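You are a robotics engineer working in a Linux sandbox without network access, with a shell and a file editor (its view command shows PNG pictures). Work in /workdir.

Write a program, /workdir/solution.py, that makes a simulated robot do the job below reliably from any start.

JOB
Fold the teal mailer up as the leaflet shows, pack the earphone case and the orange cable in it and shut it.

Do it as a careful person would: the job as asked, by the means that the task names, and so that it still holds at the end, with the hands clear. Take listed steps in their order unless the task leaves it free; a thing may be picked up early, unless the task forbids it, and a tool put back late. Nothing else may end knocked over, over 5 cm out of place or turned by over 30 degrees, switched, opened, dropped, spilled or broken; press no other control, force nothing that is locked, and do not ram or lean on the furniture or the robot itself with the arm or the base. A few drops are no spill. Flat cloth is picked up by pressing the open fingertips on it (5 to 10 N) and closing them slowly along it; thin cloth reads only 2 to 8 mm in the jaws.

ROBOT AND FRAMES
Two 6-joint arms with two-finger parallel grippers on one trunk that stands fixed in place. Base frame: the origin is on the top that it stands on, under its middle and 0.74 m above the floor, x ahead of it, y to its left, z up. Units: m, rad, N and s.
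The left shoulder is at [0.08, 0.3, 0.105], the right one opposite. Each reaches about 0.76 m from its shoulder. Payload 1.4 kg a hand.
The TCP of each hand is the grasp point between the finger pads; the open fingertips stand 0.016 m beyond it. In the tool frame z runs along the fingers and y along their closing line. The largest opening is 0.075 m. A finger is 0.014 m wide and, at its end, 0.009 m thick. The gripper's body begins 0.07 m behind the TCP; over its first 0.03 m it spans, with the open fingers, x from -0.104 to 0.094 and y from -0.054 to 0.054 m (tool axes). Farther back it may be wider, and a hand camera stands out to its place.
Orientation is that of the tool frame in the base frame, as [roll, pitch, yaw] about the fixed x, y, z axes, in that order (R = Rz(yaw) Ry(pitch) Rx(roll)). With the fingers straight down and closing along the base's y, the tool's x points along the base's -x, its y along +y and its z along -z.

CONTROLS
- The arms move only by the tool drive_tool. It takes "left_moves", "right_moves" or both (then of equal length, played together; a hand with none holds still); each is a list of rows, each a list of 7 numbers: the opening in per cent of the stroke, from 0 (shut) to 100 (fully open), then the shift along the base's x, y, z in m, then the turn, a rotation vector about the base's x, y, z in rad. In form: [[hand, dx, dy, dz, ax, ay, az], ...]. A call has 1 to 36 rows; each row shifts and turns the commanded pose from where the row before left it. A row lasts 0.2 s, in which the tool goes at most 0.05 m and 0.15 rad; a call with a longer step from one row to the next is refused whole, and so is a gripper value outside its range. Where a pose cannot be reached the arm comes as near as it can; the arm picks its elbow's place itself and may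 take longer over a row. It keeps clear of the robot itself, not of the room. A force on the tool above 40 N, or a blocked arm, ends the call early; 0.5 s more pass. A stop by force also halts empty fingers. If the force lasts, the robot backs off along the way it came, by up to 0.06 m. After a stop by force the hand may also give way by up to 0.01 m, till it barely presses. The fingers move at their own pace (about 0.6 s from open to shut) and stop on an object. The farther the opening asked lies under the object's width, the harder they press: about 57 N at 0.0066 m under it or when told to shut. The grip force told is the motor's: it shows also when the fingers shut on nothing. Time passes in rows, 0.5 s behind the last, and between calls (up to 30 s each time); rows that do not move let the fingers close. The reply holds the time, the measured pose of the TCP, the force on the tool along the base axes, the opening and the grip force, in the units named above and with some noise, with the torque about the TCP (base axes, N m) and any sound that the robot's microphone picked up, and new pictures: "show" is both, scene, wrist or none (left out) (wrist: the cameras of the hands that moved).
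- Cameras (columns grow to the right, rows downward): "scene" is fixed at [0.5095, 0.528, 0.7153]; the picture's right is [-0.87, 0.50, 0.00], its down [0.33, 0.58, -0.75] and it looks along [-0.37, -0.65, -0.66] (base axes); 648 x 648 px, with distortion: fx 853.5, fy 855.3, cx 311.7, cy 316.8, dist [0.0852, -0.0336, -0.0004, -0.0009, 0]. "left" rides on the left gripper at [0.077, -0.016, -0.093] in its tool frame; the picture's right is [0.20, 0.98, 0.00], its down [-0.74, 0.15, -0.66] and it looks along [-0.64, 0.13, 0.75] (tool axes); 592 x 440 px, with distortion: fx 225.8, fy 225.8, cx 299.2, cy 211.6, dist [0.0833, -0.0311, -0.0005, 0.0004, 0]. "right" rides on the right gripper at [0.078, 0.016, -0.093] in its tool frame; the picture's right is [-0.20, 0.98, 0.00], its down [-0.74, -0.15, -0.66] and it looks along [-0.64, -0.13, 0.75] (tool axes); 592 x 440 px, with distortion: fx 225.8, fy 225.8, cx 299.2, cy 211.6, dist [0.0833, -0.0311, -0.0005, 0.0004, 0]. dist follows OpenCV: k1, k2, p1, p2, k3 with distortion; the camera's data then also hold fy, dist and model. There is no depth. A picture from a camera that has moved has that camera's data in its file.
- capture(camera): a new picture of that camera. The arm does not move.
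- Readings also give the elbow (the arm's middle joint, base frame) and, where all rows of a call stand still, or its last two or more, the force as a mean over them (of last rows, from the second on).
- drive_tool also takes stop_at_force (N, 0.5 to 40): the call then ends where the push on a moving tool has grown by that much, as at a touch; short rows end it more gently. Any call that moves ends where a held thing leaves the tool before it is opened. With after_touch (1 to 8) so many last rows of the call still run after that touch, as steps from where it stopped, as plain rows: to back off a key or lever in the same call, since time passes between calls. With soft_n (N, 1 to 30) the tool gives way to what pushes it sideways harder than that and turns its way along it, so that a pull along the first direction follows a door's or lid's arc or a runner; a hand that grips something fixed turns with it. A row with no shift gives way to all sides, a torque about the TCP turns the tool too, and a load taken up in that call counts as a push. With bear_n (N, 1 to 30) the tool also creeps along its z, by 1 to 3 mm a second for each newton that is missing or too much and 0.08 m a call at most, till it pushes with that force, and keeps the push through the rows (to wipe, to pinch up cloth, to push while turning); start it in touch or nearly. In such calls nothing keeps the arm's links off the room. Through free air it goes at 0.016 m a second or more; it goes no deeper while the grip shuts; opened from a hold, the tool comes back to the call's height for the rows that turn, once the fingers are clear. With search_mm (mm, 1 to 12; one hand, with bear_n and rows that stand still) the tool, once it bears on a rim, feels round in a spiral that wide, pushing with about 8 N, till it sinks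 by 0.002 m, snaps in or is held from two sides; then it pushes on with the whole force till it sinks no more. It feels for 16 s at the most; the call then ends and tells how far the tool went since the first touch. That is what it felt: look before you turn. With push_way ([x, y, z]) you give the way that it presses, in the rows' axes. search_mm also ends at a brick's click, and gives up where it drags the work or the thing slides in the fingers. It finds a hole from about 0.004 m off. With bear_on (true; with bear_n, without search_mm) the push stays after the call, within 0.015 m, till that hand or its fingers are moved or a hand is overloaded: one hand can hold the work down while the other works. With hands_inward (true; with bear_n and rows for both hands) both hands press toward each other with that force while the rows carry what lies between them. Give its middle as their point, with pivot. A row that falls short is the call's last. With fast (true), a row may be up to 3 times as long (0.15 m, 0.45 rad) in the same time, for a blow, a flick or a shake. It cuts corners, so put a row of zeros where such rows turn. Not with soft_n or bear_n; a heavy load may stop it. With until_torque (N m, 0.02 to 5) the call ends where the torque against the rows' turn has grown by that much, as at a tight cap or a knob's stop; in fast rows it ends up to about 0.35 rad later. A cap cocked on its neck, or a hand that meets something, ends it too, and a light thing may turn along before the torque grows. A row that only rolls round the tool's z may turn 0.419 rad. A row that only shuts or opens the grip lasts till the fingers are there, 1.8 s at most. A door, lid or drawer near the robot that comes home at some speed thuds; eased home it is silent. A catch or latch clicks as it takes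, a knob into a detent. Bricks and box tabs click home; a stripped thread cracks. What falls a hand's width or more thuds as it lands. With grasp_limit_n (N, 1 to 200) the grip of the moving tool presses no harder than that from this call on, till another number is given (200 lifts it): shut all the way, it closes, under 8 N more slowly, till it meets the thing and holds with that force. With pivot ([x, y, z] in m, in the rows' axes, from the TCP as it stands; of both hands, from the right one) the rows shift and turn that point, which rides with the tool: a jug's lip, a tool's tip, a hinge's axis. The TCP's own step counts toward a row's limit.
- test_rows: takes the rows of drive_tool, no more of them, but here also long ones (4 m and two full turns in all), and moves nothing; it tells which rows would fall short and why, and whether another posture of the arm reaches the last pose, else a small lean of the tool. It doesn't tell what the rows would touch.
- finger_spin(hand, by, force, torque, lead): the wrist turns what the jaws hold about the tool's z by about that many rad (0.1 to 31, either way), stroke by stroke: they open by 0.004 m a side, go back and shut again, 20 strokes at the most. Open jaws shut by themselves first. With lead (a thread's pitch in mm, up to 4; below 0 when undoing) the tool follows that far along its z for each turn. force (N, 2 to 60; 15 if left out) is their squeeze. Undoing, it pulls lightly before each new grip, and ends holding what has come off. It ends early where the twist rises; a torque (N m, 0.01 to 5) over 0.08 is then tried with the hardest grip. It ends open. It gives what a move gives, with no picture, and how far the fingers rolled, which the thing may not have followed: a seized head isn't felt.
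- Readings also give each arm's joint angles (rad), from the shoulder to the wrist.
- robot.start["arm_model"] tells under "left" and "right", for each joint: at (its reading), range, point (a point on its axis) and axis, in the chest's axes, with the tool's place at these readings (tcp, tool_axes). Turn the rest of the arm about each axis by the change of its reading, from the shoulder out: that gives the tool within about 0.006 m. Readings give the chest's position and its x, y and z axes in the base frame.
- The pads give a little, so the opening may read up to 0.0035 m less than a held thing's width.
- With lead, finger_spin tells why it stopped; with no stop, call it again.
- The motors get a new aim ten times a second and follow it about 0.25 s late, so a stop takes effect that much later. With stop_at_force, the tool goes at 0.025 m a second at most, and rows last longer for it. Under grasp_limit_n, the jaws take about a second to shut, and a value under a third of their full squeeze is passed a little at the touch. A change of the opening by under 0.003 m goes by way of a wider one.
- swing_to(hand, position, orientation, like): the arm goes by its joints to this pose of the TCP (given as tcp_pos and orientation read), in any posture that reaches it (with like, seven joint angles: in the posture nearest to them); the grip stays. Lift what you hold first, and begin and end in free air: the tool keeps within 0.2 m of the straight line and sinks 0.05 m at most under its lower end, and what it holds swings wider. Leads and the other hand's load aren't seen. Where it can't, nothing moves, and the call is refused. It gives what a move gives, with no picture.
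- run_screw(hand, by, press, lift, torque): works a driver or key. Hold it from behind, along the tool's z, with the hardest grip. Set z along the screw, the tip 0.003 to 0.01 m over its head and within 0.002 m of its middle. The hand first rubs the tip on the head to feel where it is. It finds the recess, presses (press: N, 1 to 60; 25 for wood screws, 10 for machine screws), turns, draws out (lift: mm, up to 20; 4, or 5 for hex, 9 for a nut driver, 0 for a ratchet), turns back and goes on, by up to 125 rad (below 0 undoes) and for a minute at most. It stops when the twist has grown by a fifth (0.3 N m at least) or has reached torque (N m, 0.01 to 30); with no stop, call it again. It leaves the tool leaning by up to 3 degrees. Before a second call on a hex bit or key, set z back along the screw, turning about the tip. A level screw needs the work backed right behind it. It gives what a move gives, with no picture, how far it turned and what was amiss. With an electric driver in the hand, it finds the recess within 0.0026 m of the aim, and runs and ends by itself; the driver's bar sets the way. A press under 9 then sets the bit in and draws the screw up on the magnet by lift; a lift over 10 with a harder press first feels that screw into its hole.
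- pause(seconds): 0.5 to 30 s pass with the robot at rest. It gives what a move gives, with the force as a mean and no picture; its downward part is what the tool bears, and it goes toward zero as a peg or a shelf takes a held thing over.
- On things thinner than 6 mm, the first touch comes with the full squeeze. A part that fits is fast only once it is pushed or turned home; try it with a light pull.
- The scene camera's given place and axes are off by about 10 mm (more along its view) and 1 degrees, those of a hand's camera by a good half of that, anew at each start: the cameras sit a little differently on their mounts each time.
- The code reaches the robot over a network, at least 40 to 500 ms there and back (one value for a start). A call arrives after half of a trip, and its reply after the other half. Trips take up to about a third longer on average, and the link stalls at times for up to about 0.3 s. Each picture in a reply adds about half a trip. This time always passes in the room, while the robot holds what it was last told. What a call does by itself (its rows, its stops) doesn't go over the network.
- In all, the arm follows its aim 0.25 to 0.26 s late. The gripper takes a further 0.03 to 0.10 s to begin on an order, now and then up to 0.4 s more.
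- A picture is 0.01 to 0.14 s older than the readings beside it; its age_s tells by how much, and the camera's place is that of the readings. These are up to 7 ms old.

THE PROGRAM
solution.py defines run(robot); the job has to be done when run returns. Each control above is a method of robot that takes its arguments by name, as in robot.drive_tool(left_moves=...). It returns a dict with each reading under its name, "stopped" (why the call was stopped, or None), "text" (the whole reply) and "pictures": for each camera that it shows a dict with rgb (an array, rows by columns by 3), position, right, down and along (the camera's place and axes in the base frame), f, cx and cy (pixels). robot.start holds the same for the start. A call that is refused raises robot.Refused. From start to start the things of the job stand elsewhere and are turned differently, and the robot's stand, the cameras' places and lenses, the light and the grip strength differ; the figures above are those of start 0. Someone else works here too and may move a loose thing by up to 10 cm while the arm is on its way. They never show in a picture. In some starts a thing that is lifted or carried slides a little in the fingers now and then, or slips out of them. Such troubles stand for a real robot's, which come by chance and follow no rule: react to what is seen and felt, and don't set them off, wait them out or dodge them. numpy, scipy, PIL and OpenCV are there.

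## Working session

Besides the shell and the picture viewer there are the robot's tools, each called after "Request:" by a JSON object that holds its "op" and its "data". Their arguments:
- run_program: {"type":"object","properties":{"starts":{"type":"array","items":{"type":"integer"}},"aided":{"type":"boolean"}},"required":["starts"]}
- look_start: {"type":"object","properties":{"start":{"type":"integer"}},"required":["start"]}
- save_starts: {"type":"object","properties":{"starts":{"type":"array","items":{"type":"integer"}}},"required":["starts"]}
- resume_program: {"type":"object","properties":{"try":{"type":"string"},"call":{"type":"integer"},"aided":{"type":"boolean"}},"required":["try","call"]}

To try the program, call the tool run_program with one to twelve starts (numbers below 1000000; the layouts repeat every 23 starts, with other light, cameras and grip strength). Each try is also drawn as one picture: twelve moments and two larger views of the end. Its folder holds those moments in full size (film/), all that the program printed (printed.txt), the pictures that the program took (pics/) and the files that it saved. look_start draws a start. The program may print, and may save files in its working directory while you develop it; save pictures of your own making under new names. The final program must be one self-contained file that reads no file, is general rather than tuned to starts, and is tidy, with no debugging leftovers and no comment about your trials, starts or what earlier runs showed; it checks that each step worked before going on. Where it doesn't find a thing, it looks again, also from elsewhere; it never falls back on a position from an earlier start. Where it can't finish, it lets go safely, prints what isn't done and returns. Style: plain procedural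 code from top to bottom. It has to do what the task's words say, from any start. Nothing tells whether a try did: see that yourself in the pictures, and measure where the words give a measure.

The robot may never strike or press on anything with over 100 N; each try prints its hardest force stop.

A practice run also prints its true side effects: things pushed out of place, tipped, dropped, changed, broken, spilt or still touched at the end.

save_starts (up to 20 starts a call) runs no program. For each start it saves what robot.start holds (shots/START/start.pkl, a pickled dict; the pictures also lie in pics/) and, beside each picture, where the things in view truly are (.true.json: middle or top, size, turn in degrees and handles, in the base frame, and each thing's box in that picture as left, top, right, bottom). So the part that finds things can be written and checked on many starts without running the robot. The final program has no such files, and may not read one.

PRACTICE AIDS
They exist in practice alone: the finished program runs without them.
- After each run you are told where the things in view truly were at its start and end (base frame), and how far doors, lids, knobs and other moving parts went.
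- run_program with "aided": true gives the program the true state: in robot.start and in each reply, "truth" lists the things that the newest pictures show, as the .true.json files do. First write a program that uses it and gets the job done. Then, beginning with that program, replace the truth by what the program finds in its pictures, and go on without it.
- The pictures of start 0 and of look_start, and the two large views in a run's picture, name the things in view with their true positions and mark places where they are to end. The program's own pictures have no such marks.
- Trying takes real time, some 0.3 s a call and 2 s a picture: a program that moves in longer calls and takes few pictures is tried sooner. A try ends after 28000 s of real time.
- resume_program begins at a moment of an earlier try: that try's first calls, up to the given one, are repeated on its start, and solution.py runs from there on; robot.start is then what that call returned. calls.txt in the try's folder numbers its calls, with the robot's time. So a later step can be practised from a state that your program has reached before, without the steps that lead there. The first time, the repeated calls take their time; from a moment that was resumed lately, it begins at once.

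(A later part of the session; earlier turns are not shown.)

```bash
cd /workdir; ls; ls src dev; wc -l src/* dev/*.py; cat src/a_core.py
```

```text
__pycache__
dev
pics
runs
shots
solution.py
src
start0
dev:
chk.py
col.pkl
col2.pkl
crop.py
dry.py
e1.py
e2.py
e3.py
e4.py
e5.py
e6.py
e7.py
e8.py
e9.py
fitcol.py
fitcol2.py
fitcol3.py
geo.py
geo0.py
lib.py
m.py
mk.py
mk.sh
off.py
p1.py
p10.py
p2.py
p3.py
p4.py
p5.py
p6.py
p7.py
p8.py
p9.py
pr.sh
rect.py
sheet.py
shim.py
spheres.pkl
tl.py
top.py
truth.py
v0.py

src:
a_core.py
b_vision.py
c_find.py
d_steps.py
y_run.py
   301 src/a_core.py
   214 src/b_vision.py
    64 src/c_find.py
   403 src/d_steps.py
     7 src/y_run.py
    18 dev/chk.py
     7 dev/crop.py
    49 dev/dry.py
    21 dev/e1.py
    18 dev/e2.py
    17 dev/e3.py
    24 dev/e4.py
    19 dev/e5.py
    35 dev/e6.py
    21 dev/e7.py
    13 dev/e8.py
    19 dev/e9.py
    23 dev/fitcol.py
    39 dev/fitcol2.py
    26 dev/fitcol3.py
    65 dev/geo.py
    17 dev/geo0.py
   421 dev/lib.py
    29 dev/m.py
    14 dev/mk.py
    25 dev/off.py
    15 dev/p1.py
    13 dev/p10.py
    35 dev/p2.py
    20 dev/p3.py
    60 dev/p4.py
    56 dev/p5.py
   181 dev/p6.py
   218 dev/p7.py
    24 dev/p8.py
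   222 dev/p9.py
    18 dev/rect.py
    20 dev/sheet.py
    89 dev/shim.py
    12 dev/tl.py
    16 dev/top.py
    17 dev/truth.py
   109 dev/v0.py
  3034 total
"""Fold the teal mailer, pack the earphone case and the orange cable in it, and shut it.

Units are mm, degrees and N; only joint angles are in rad. A side s is 1 for the left and
-1 for the right. The mailer's frame has its origin under the middle of the bottom panel,
u toward the front wall, v to the left and z up. Poses are written for the left hand and
mirrored for the right one.
"""
import cv2
import numpy as np
from scipy.spatial.transform import Rotation

NAME = {1: 'left', -1: 'right', 0: 'scene'}
JOINTS = [0, 1, 3, 4, 5, 6]                      # the six joints among the seven readings
STIFFNESS = np.array([80, 80, 80, 10, 10, 10.])  # of the joints, N m per rad
TIP = 18                                         # from the TCP to the shut fingertips
OPEN = 75
DOWN = np.diag([-1., 1., -1.])
X, Y, Z = np.eye(3)
S = {}                                           # all that is known of the robot and the work


class Trouble(Exception):
    """A step did not work out."""


# ---------------------------------------------------------------- geometry

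def turn(axis, degrees):
    return Rotation.from_rotvec(np.radians(degrees) * np.asarray(axis, float)).as_matrix()


def frame(rotation, origin):
    out = np.eye(4)
    out[:3, :3], out[:3, 3] = rotation, origin
    return out


def carried(frames, points):
    """The points as moved by one 4x4 frame, or each by its own."""
    return np.einsum('...ij,...j->...i', frames[..., :3, :3], points) + frames[..., :3, 3]


def turn_between(a, b):
    return Rotation.from_matrix(b[:3, :3] @ a[:3, :3].T).as_rotvec()


def linkage(points, axes, parents, angles, root=np.eye(4)):
    """The frames of hinged parts at these angles (rad), and the twist of each hinge."""
    frames = np.tile(np.eye(4), (len(axes), 1, 1))
    frames[:, :3, :3] = Rotation.from_rotvec(axes * angles[:, None]).as_matrix()
    frames[:, :3, 3] = points - carried(frames, points)
    for i, parent in enumerate(parents):
        frames[i] = (frames[parent] if parent >= 0 else root) @ frames[i]
    axes = np.einsum('kij,kj->ki', frames[:, :3, :3], axes)
    return frames, np.c_[np.cross(carried(frames, points), axes), axes]


# ---------------------------------------------------------------- the mailer's blank

def cut_blank():
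    """(name, side) -> (parent, hinge point, hinge axis, outline) of each panel, lying flat."""
    def oblong(u0, u1, v0, v1):
        return [(u0, v0), (u1, v0), (u1, v1), (u0, v1)]

    def both_sides(half):
        return half + [(u, -v) for u, v in half[::-1] if v]

    panels = {
        ('bottom', 0): (None, (0, 0), Z, oblong(-56.5, 56.5, -93.3, 93.3)),
        ('front', 0): (('bottom', 0), (56.5, 0), -Y,
                       both_sides([(56.5, 90), (118.7, 90), (118.7, 11), (111, 8), (108, 0)])),
        ('back', 0): (('bottom', 0), (-56.5, 0), Y, oblong(-119.2, -56.5, -90, 90)),
        ('lid', 0): (('back', 0), (-119.2, 0), Y, oblong(-229.1, -119.2, -82, 82)),
        ('tuck', 0): (('lid', 0), (-229.1, 0), Y,
                      both_sides([(-229.1, 77), (-268, 76), (-280, 71), (-285, 58)]))}
    ear = [(58.5, 90), (116, 90), (114.5, 118), (101, 142), (62.5, 142), (58.5, 138)]
    wing = [(-121, 82), (-124, 95), (-131, 108), (-146, 123), (-168, 135), (-203, 135), (-222, 82)]
    for s in (1, -1):
        for name, parent, hinge, outline in (
                ('front ear', ('front', 0), 90, ear),
                ('back ear', ('back', 0), 90, [(-u, v) for u, v in ear]),
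                ('outer', ('bottom', 0), 93.3, oblong(-57, 57, 93.3, 156.3)),
                ('top', ('outer', s), 156.3, oblong(-53.5, 53.5, 156.3, 163.2)),
                ('inner', ('top', s), 163.2, [(-53, 163.2), (53, 163.2), (50, 224), (-50, 224)]),
                ('wing', ('lid', 0), 82, wing)):
            panels[name, s] = (parent, (0, s * hinge), s * X, [(u, s * v) for u, v in outline])
    return panels


CARD = 3.0
PANELS = cut_blank()
KEYS = list(PANELS)
PARENTS = [KEYS.index(p[0]) if p[0] else -1 for p in PANELS.values()]
HINGE_POINTS = np.array([(*p[1], CARD / 2) for p in PANELS.values()])
HINGE_AXES = np.array([p[2] for p in PANELS.values()])


def index(name, s=1):
    return KEYS.index((name, 0) if (name, 0) in PANELS else (name, s))


def mailer_frame(place):
    return frame(turn(Z, place[2]), (place[0], place[1], 0))


def folded(angles, place=(0, 0, 0)):
    return linkage(HINGE_POINTS, HINGE_AXES, PARENTS, np.radians(angles), mailer_frame(place))


def on(panel, u, v, off=0, **angles):
    """Where the blank's point (u, v), off outside the panel, lies once the creases stand at
    these angles; and the way that folds the panel further."""
    all_angles = np.zeros(len(KEYS))
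    for name, angle in angles.items():
        all_angles[index(name.replace('_', ' '))] = angle
    part = folded(all_angles)[0][index(panel)]
    return carried(part, np.array([u, v, -off], float)), part[:3, 2]


# ---------------------------------------------------------------- the arms

def begin(robot):
    S.clear()
    S.update(robot=robot, reply=robot.start, arm={}, sent={}, goal={}, posture={}, heard='',
             errors={s: np.zeros(12) for s in NAME})
    chest = np.array(robot.start['chest position'])
    for s in (1, -1):
        model = robot.start['arm_model'][NAME[s]]
        axes = np.array(model['axis'])[JOINTS]
        tool = Rotation.from_matrix(np.array(model['tool_axes']).T).as_matrix()
        S['arm'][s] = dict(at=np.array(model['at'])[JOINTS], limits=np.array(model['range'])[JOINTS],
                           points=1000 * (np.array(model['point'])[JOINTS] + chest),
                           axes=axes / np.linalg.norm(axes, axis=1)[:, None],
                           tips=frame(tool, 1000 * (model['tcp'] + chest) + TIP * tool[:, 2]))
        S['sent'][s] = read_tcp(s)
        take_stock(s)


def forward(s, q):
    """The frame of the fingertips at joint angles q, the joints' twists and the links' frames."""
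    arm = S['arm'][s]
    links, twists = linkage(arm['points'], arm['axes'], range(-1, 5), q - arm['at'])
    return links[-1] @ arm['tips'], twists, links


def inverse(s, pose, q):
    """Joint angles near q that reach the pose; at a joint's limit the place goes before the turn."""
    low, high = (S['arm'][s]['limits'] + [0.02, -0.02]).T + joint_errors(s)
    for _ in range(40):
        tips, twists, _ = forward(s, q)
        miss = np.r_[pose[:3, 3] - tips[:3, 3], 40 * turn_between(tips, pose)]
        slopes = np.c_[twists[:, :3] + np.cross(twists[:, 3:], tips[:3, 3]), 40 * twists[:, 3:]]
        for _ in range(2):
            step = np.linalg.solve(slopes @ slopes.T + np.eye(6), slopes @ miss)
            slopes[((q <= low) & (step < 0)) | ((q >= high) & (step > 0))] = 0
        q = np.clip(q + step * min(1, 0.3 / (np.abs(step).max() + 1e-9)), low, high)
        if np.abs(step).max() < 5e-4:
            break
    return q


def joint_errors(s):
    """By how much the joints truly stand beyond their readings, as the cameras have shown."""
    return np.radians(S['errors'][s][:6])


def read_joints(s):
    return np.array(S['reply'][NAME[s] + '_joint angles'])[JOINTS]


def read_tcp(s):
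    return frame(Rotation.from_euler('xyz', S['reply'][NAME[s] + '_orientation']).as_matrix(),
                 1000 * np.array(S['reply'][NAME[s] + '_tcp_pos']))


def read_width(s):
    return 1000 * S['reply'][NAME[s] + '_gripper_width']


def fingertips(s):
    return forward(s, read_joints(s) + joint_errors(s))[0]


def take_stock(s):
    """Make the hand's goal the pose in which it stands."""
    S['posture'][s] = read_joints(s) + joint_errors(s)
    S['goal'][s] = (fingertips(s), min(OPEN, read_width(s)), np.zeros(3))


def command(s, q, force):
    """The TCP pose to ask for so that the soft joints stand at q while the fingertips push."""
    tips, twists, _ = forward(s, q)
    torque = twists @ np.r_[force, np.cross(tips[:3, 3], force)] / 1000
    asked = np.clip(q + torque / STIFFNESS - joint_errors(s), *(S['arm'][s]['limits'] + [0.015, -0.015]).T)
    return forward(s, asked)[0] @ frame(np.eye(3), -TIP * Z)


def blend(a, b, share):
    rotation = Rotation.from_rotvec(share * turn_between(a, b)).as_matrix() @ a[:3, :3]
    return frame(rotation, a[:3, 3] + share * (b[:3, 3] - a[:3, 3]))


def plan(steps, speed):
    """One entry a row: side -> (TCP pose to ask for, opening)."""
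    path = []
    for step in steps:
        hands = [s for s in (1, -1) if s in step]
        rows = step.get('rows', 1)
        for s in hands:
            (a, _, push_a), (b, _, push_b) = S['goal'][s], step[s]
            way = np.linalg.norm(b[:3, 3] - a[:3, 3] + 2.5 * (push_b - push_a))
            rows = max(rows, way / step.get('speed', speed), np.linalg.norm(turn_between(a, b)) / 0.13)
        rows = int(np.ceil(rows))
        for share in np.arange(1, rows + 1) / rows:
            path.append({})
            for s in hands:
                (a, _, push_a), (b, width, push_b) = S['goal'][s], step[s]
                S['posture'][s] = inverse(s, blend(a, b, share), S['posture'][s])
                path[-1][s] = command(s, S['posture'][s], push_a + share * (push_b - push_a)), width
        S['goal'].update({s: step[s] for s in hands})
    return path


def send(path, hands, options):
    """Drive as much of the path as fits into one call; returns the entry that each row serves."""
    rows, serves = {s: [] for s in hands}, []
    for i, entry in enumerate(path):
        shift = {s: np.r_[(entry[s][0][:3, 3] - S['sent'][s][:3, 3]) / 1000,
                          turn_between(S['sent'][s], entry[s][0])] for s in hands}
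        longest = 0.048 if i else 0.02
        n = 1 + int(max(max(np.linalg.norm(d[:3]) / longest, np.linalg.norm(d[3:]) / 0.148)
                        for d in shift.values()))
        if len(serves) + n > 36:
            break
        serves += [i] * n
        for s in hands:
            rows[s] += [[float(entry[s][1]) / OPEN * 100, *map(float, shift[s] / n)]] * n
            S['sent'][s] = entry[s][0]
    if not serves:
        raise Trouble('a hand is far from where it should be')
    S['reply'] = S['robot'].drive_tool(**{NAME[s] + '_moves': rows[s] for s in hands}, **options)
    S['heard'] += S['reply'].get('heard') or ''
    return serves


def move(*steps, speed=40, **options):
    """Lead the hands through the steps, at most speed mm a row.

    A step maps sides to goals, and may give its own 'speed' or a least number of 'rows'."""
    entry = {s: (S['sent'][s], S['goal'][s][1]) for s in (1, -1)}
    hands = [s for s in (1, -1) if any(s in step for step in steps)]
    path = [entry := entry | row for row in plan(steps, speed)]
    S['heard'], setbacks = '', 0
    while path:
        serves = send(path, hands, options)
        stopped = S['reply']['stopped']
        short = [line for line in S['reply']['text'].split('\n') if 'out of reach' in line]
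        if not stopped and not short:
            path = path[serves[-1] + 1:]
            continue
        hands = [1, -1] if stopped else hands
        S['sent'].update({s: read_tcp(s) for s in hands})
        setbacks += 1
        why = stopped or short[0]
        if setbacks > 5 or (stopped and 'held thing' not in stopped):
            for s in hands:
                take_stock(s)
            raise Trouble(why)
        row = int(''.join(c for c in why.split('row ')[1].split()[0] if c.isdigit()))
        path = path[serves[min(row, len(serves)) - 1] + (not stopped):]


def wait(seconds):
    S['reply'] = S['robot'].pause(seconds=seconds)


def lean(toward, tilt, yaw):
    """Fingers down at this yaw, then tilted so that the wrist goes toward that compass angle."""
    return turn(turn(Z, toward) @ Y, tilt) @ turn(Z, yaw) @ DOWN


def goal(s, point, rotation, width=0):
    """A step that puts the fingertips at a point of the base frame."""
    return {s: (frame(rotation, point), width, np.zeros(3))}


def at(s, point, rotation, width=0, pad=0, push=(0, 0, 0)):
    """A step in the mailer's frame: the spot pad aside from the middle between the fingertips
    goes to the point and pushes there."""
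    mirror, mailer = np.diag([1, s, 1, 1]), mailer_frame(S['place'])
    pose = frame(rotation, np.asarray(point) - pad * rotation[:, 1])
    force = (mailer @ mirror)[:3, :3] @ push
    return {s: (mailer @ mirror @ pose @ mirror, float(np.clip(width, 0, OPEN)), force)}


def slow(step, speed):
    return step | {'speed': speed}


def lasting(step, rows):
    return step | {'rows': rows}
```

```bash
cd /workdir; cat src/b_vision.py; cat src/c_find.py
```

```text
# ---------------------------------------------------------------- pictures

def sample_blank():
    """A map of the flat blank (2 cells a mm), points along the panels' rims and points on them."""
    chart = np.full((840, 940), -1, np.int8)
    rim = []
    for k, (_, _, _, outline) in enumerate(PANELS.values()):
        corners = np.array(outline, float)
        cv2.fillPoly(chart, [np.round(16 * (corners[:, ::-1] + [235, 295])).astype(np.int32)], k, shift=3)
        sense = np.sign(cv2.contourArea(corners.astype(np.float32), True))
        for a, b in zip(corners, np.roll(corners, -1, 0)):
            length = np.linalg.norm(b - a)
            count = max(1, int(length / 4))
            outward = sense * np.array([b[1] - a[1], a[0] - b[0]]) / length
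            rim += [(k, *(a + (b - a) * (i + 0.5) / count), 0, *outward, 0) for i in range(count)]
    cells = np.mgrid[10:840:28, 8:940:28].reshape(2, -1).T
    cells = cells[chart[tuple(cells.T)] >= 0]
    rim = np.array(rim)
    return (chart, rim[:, 0].astype(int), rim[:, 1:4], rim[:, 4:],
            chart[tuple(cells.T)], np.c_[cells / 2 - [295, 235], np.full(len(cells), CARD / 2)])


CHART, RIM_PANEL, RIM, RIM_OUTWARD, SPOT_PANEL, SPOTS = sample_blank()
FOLLOWS = np.eye(len(KEYS), dtype=bool)          # [a, b]: panel a moves with the crease of b
for _child, _parent in enumerate(PARENTS[1:], 1):
    FOLLOWS[_child] |= FOLLOWS[_parent]
CUBE = np.array([(x, y, z) for x in (-1, 1) for y in (-1, 1) for z in (-1, 1)])


def make_view(s, picture):
    """A picture without its distortion, with colour maps and the readings that go with it."""
    lens = np.array([[picture['f'], 0, picture['cx']], [0, picture.get('fy', picture['f']), picture['cy']], [0, 0, 1]])
    rgb = cv2.undistort(picture['rgb'], lens, np.array(picture.get('dist', np.zeros(5)), float))
    red, green, blue = cv2.split(cv2.GaussianBlur(rgb.astype(np.float32), (0, 0), 0.7) + 6)
    axes = Rotation.from_matrix(np.c_[picture['right'], picture['down'], picture['along']]).as_matrix()
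    view = dict(side=s, lens=lens, camera=frame(axes, 1000 * np.array(picture['position'])), rgb=(red, green, blue),
                teal=np.log(green / red) - 2 * np.maximum(0, np.log(blue / green) - 0.15),
                joints={h: read_joints(h) for h in (1, -1)}, widths={h: read_width(h) for h in (1, -1)})
    view['hidden'] = robot_mask(view) | cv2.dilate(np.uint8(rgb.max(2) == 0), np.ones((7, 7)))
    return view


def take(*sides):
    """New views from these cameras, once the arms have come to rest."""
    wait(0.5)
    return [make_view(s, S['robot'].capture(camera=NAME[s])['pictures'][NAME[s]]) for s in sides]


def camera(view, errors=None, slack=0):
    """The camera's true frame, and how it moves with each joint's error and with those of its mount."""
    s = view['side']
    errors = S['errors'][s] if errors is None else errors
    pose = view['camera'] @ frame(Rotation.from_rotvec(np.radians(errors[9:])).as_matrix(), errors[6:9])
    twists = np.zeros((6, 6))
    if s:
        tips, twists, _ = forward(s, view['joints'][s] + np.radians(errors[:6] + slack))
        pose = tips @ np.linalg.inv(forward(s, view['joints'][s])[0]) @ pose
    axes = pose[:3, :3].T
    return pose, np.r_[np.radians(twists), np.c_[axes, 0 * axes], np.radians(np.c_[np.cross(pose[:3, 3], axes), axes])]


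def project(view, pose, points):
    """The pixels of points, and their depths."""
    seen = (points - pose[:3, 3]) @ pose[:3, :3] @ view['lens'].T
    return seen[..., :2] / np.maximum(seen[..., 2:], 1), seen[..., 2]


def pick(image, pixels, outside=0):
    """The image's values at these pixels."""
    flat = np.clip(pixels, -9, 9999).reshape(-1, pixels.shape[-2], 2).astype(np.float32)
    if not flat.size:
        return np.zeros(pixels.shape[:-1])
    values = cv2.remap(image, flat, None, cv2.INTER_LINEAR, borderMode=cv2.BORDER_CONSTANT, borderValue=outside)
    return values.reshape(pixels.shape[:-1])


def robot_mask(view):
    """Where the robot itself may stand in the picture."""
    finger = np.array([(7, 0, -1), (7, 4, -1), (-7, 0, -1), (-7, 4, -1), (8, 12, -28),
                       (10, 0, -84), (10, 20, -84), (-62, 0, -84), (-62, 20, -84)])
    solids = [CUBE * [42, 42, 40] + [0, 0, 40], CUBE * [20, 20, 400] + [0, 0, 400]]
    for s in (1, -1):
        tips, _, links = forward(s, view['joints'][s] + joint_errors(s))
        parts = [(finger + [0, view['widths'][s] / 2, 0]) * [1, side, 1] for side in (1, -1)]
        parts.append(CUBE * [36, 54, 20] + [-18, 0, -105])
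        if s != view['side']:
            parts += [CUBE * [55, 20, 22] + [45, -16 * s, -125], CUBE * [32, 32, 45] + [0, 0, -140]]
            hubs = carried(links, S['arm'][s]['points'])
            solids += [np.r_[a + 30 * CUBE, b + 30 * CUBE] for a, b in zip(hubs, hubs[1:])]
        solids += [carried(tips, part) for part in parts]
    mask, pose = np.zeros(view['teal'].shape, np.uint8), camera(view)[0]
    for solid in solids:
        pixels, depths = project(view, pose, solid)
        if (depths > 10).sum() > 2:
            cv2.fillConvexPoly(mask, cv2.convexHull(pixels[depths > 10].astype(np.int32)), 1)
    return cv2.dilate(mask, np.ones((11, 11)))


def first_hit(frames, eye, points):
    """How far along the way from the eye to each point the mailer is first met (1 is at the point)."""
    eyes = np.einsum('kji,kj->ki', frames[:, :3, :3], eye - frames[:, :3, 3])
    ways = (points - eye) @ frames[:, :3, :3]
    shares = (CARD * (eyes[:, 2:] > CARD / 2) - eyes[:, 2:]) / (ways[..., 2] + 1e-9)
    cells = 2 * (eyes[:, None, :2] + shares[..., None] * ways[..., :2] + [295, 235])
    cells = np.clip(np.round(cells), 0, np.array(CHART.shape) - 1).astype(int)
    met = (CHART[cells[..., 0], cells[..., 1]] == np.arange(len(frames))[:, None]) & (shares > 0)
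    return np.where(met, shares, np.inf).min(0)


def visible_rim(view, pose, frames):
    """The rim points in sight: panel, place, pixel, the picture's outward direction there,
    pixels a mm along the rim, and whether no card lies behind."""
    eye, parts = pose[:3, 3], frames[RIM_PANEL]
    upper = np.einsum('kj,kj->k', frames[:, :3, 2], eye - frames[:, :3, 3]) > CARD / 2
    points = carried(parts, RIM + np.outer(upper[RIM_PANEL], CARD * Z))
    outward = np.einsum('nij,nj->ni', parts[:, :3, :3], RIM_OUTWARD)
    along = np.cross(parts[:, :3, 2], outward)
    pixels, depths = project(view, pose, points)
    across = (project(view, pose, points + along)[0] - pixels)[:, ::-1] * [1, -1]
    scale = np.linalg.norm(across, axis=1) + 1e-9
    spread = ((project(view, pose, points + outward)[0] - pixels) * across).sum(1) / scale
    i = np.flatnonzero((depths > 25) & (np.abs(spread) > 0.08) & (pick(view['hidden'], pixels, 1) == 0))
    hits = first_hit(frames, eye, points[i] - outward[i])
    i = i[(hits > 0.99) & np.isfinite(hits)]
    aside = np.cross(points[i] - eye, along[i])
    aside *= (np.sign((aside * outward[i]).sum(1)) / np.linalg.norm(aside, axis=1))[:, None]
    free = np.isinf(first_hit(frames, eye, points[i] + aside * np.maximum(2, 3 * depths[i, None] / view['lens'][0, 0])))
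    return RIM_PANEL[i], points[i], pixels[i], across[i] * (np.sign(spread) / scale)[i, None], scale[i], free


def find_edges(view, pixels, across, reach):
    """How many pixels beyond each rim point the teal ends, and whether it does within reach."""
    offsets = np.arange(-reach - 3, reach + 4.)
    lines = pixels[:, None] + offsets[:, None] * across[:, None]
    teal = pick(view['teal'], lines) > 0.4
    level = pick(view['rgb'][1] - view['rgb'][0], lines)
    fall = level[:, :-2] - level[:, 2:]
    ends = teal[:, :-6] & ~teal[:, 6:] & (pick(view['hidden'], lines, 1)[:, 3:-3] == 0)
    score = ends * np.clip(fall[:, 2:-2] / np.maximum(level[:, :-6] + 8, 8), 0, 1) * (1 - np.abs(offsets[3:-3]) / (2 * reach))
    best, n = score.argmax(1), np.arange(len(pixels))
    before, peak, after = fall[n, best + 1], fall[n, best + 2], fall[n, best + 3]
    fine = np.clip((before - after) / np.minimum(2 * (before - 2 * peak + after), -1e-3), -1, 1)
    return offsets[best + 3] + fine, score[n, best] > 0.1


def fit(views, doubt, reaches=(18, 12, 8, 5, 4, 4), learn=False):
    """Bring the mailer's place and creases to where the views show them; doubt is by how many
    degrees each crease may be off. With learn, the errors of joints and mounts are kept too.
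    Returns the share of the mailer's outline that is found where it should be."""
    n, sides = 3 + len(KEYS), list(NAME)
    prior = np.r_[S['place'], S['angles'], *S['errors'].values(), np.zeros(6 * len(views))]
    weights = np.diag(np.r_[30, 30, 10, np.maximum(doubt, 0.01), np.ones(36), np.full(6 * len(views), 0.2)] ** -2.)
    weights[n:n + 36, n:n + 36] = S['certainty']
    x = prior.copy()
    for reach in reaches:
        frames, hinges = folded(x[3:n], x[:3])
        whole = np.array([[1, 0, 0, 0, 0, 0], [0, 1, 0, 0, 0, 0], np.radians([x[1], -x[0], 0, 0, 0, 1])])
        slopes, misses, trusts, expected = [], [], [], 1e-9
        for k, view in enumerate(views):
            own, play = n + 12 * sides.index(view['side']), n + 36 + 6 * k
            pose, twists = camera(view, x[own:own + 12], x[play:play + 6])
            panel, points, pixels, across, scale, free = visible_rim(view, pose, frames)
            miss, found = find_edges(view, pixels, across, reach)
            pull = np.stack([((project(view, pose, points + 0.1 * e)[0] - pixels) * across).sum(1) / 0.1 for e in (X, Y, Z)], 1)
            wrench = np.c_[pull, np.cross(points, pull)]
            slope = np.zeros((len(points), len(x)))
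            slope[:, :3] = wrench @ whole.T
            slope[:, 3:n] = np.radians(wrench @ hinges.T) * FOLLOWS[panel]
            slope[:, own:own + 12] = -wrench @ twists.T
            slope[:, play:play + 6] = slope[:, own:own + 6]
            trust, used = np.minimum(1, scale / 1.5), found & free
            slopes.append(slope[used]), misses.append(miss[used]), trusts.append(trust[used])
            expected += trust[free].sum()
        slope, miss, trust = np.concatenate(slopes), np.concatenate(misses), np.concatenate(trusts)
        change, spread = np.zeros(len(x)), max(reach / 5, 0.8)
        for _ in range(6):
            weight = trust / (1 + ((miss - slope @ change) / spread) ** 2) / (2 * spread) ** 2
            certainty = slope.T @ (slope * weight[:, None]) + weights
            change = np.linalg.solve(certainty, slope.T @ (weight * miss) + weights @ (prior - x))
        x += change
    unsure = np.linalg.inv(certainty)
    S.update(place=x[:3], angles=x[3:n], unsure=np.sqrt(np.diag(unsure))[:n])
    if learn:
        S['errors'] = dict(zip(sides, x[n:n + 36].reshape(3, 12)))
        S['certainty'] = np.linalg.inv(unsure[n:n + 36, n:n + 36])
    return trust[np.abs(miss - slope @ change) < 1.5].sum() / expected


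def evidence(view):
    """1 where the picture is teal, 0 where the robot may hide the mailer, -1 elsewhere."""
    return cv2.GaussianBlur(np.where(view['teal'] > 0.4, 1, view['hidden'] - 1.).astype(np.float32), (0, 0), 3)


def search(views, centre, spans, steps):
    """Put the mailer at that place of a grid where it covers the most teal."""
    spots = carried(folded(S['angles'])[0][SPOT_PANEL], SPOTS)
    xs, ys, yaws = (c + np.arange(-span, span + 1, step) for c, span, step in zip(centre, spans, steps))
    shifts = np.array([(x, y, 0) for x in xs for y in ys])
    scores = np.zeros((len(yaws), len(shifts)))
    for view in views:
        pose, teal = camera(view)[0], evidence(view)
        for i, yaw in enumerate(yaws):
            scores[i] += pick(teal, project(view, pose, shifts[:, None] + spots @ turn(Z, yaw).T)[0]).sum(1)
    i, j = np.unravel_index(scores.argmax(), scores.shape)
    S['place'] = np.array([*shifts[j, :2], yaws[i]], float)


def forget_errors():
    """Start from joints that read true and cameras that sit as told, neither of which is sure."""
    hand = [2.5] * 6 + [3, 3, 5, 0.6, 0.6, 0.6]
    S['errors'] = {s: np.zeros(12) for s in NAME}
    S['certainty'] = np.diag(np.array(hand + hand + [1] * 6 + [10, 10, 20, 1, 1, 1]) ** -2.)


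def look(**expected):
    """Look at the mailer from where the hands are. The creases named have been worked on and
    should stand at about these angles."""
    S['views'] = take(1, -1, 0)
    S['expected'] = expected


def angle(name, s=1):
    return S['angles'][index(name, s)]


# ---------------------------------------------------------------- the table and the loose things

TABLE = np.moveaxis(np.mgrid[-60:480:2., -700:600:2.], 0, -1)
SIZES = {'earphone case': (62, 46, 20), 'orange cable': (102, 29, 19)}


def from_above(view, image, z, outside=0):
    """The image as a map of the level plane at height z."""
    pixels, depths = project(view, camera(view)[0], np.dstack([TABLE, np.full(TABLE.shape[:2], z)]))
    return np.where(depths > 20, pick(image.astype(np.float32), pixels, outside), outside)


def table_edge(views):
    """The x at which the table's pale top meets the red strip along its front."""
    places = []
    for view in views:
        red, green, blue = view['rgb']
        strip = from_above(view, (red > 1.55 * green) & (view['hidden'] == 0), 0) > 0.5
        top = from_above(view, (np.abs(np.log(red / green)) < 0.25) & (green > 70) & (view['hidden'] == 0), 0) > 0.5
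        meets = top[:-12] & top[3:-9] & ~strip[5:-7] & strip[6:-6] & strip[9:-3] & (np.abs(TABLE[6:-6, :, 1]) < 300)
        places += list(TABLE[6:-6][meets][:, 0] - 1)
    places = [x for x in places if x > 220]
    if len(places) < 30:
        raise Trouble("the table's front edge is not in sight")
    return np.median(places)


def spot(thing, views):
    """(x, y, yaw, share in sight) of the thing in the view that shows most of it, or None."""
    length, width, height = SIZES[thing]
    best = None
    for view in views:
        red, green, blue = view['rgb']
        warm, yellow = np.log(red / green), np.log(green / blue)
        if thing == 'earphone case':
            coloured = (yellow < -0.22) & (warm > 0.02) & (warm - yellow > 0.42)
        else:
            coloured = (warm > 0.33) & (yellow > 0.45) & (yellow > 0.7 * warm)
        layers = [cv2.morphologyEx(np.uint8(from_above(view, coloured, z) > 0.5), cv2.MORPH_CLOSE, np.ones((6, 6)))
                  for z in (0.3 * height, 0.75 * height)]
        ground = cv2.morphologyEx(layers[0] & layers[1] & (TABLE[..., 0] < S['edge']), cv2.MORPH_OPEN, np.ones((3, 3)))
        count, labels = cv2.connectedComponents(ground)
        for label in range(1, count):
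            cells = TABLE[labels == label]
            (x, y), (a, b), yaw = cv2.minAreaRect(cells.astype(np.float32))
            a, b, yaw = (a, b, yaw) if a > b else (b, a, yaw + 90)
            share = 4 * len(cells) / (length * width)
            worth = min(share, 0.7) - 0.1 * (view['side'] == 0) - np.hypot(*(view['camera'][:2, 3] - (x, y))) / 5000
            if share > 0.1 and a < 1.4 * length and b < width + 22 and (best is None or worth > best[0]):
                best = worth, np.array([x, y, yaw, share])
```

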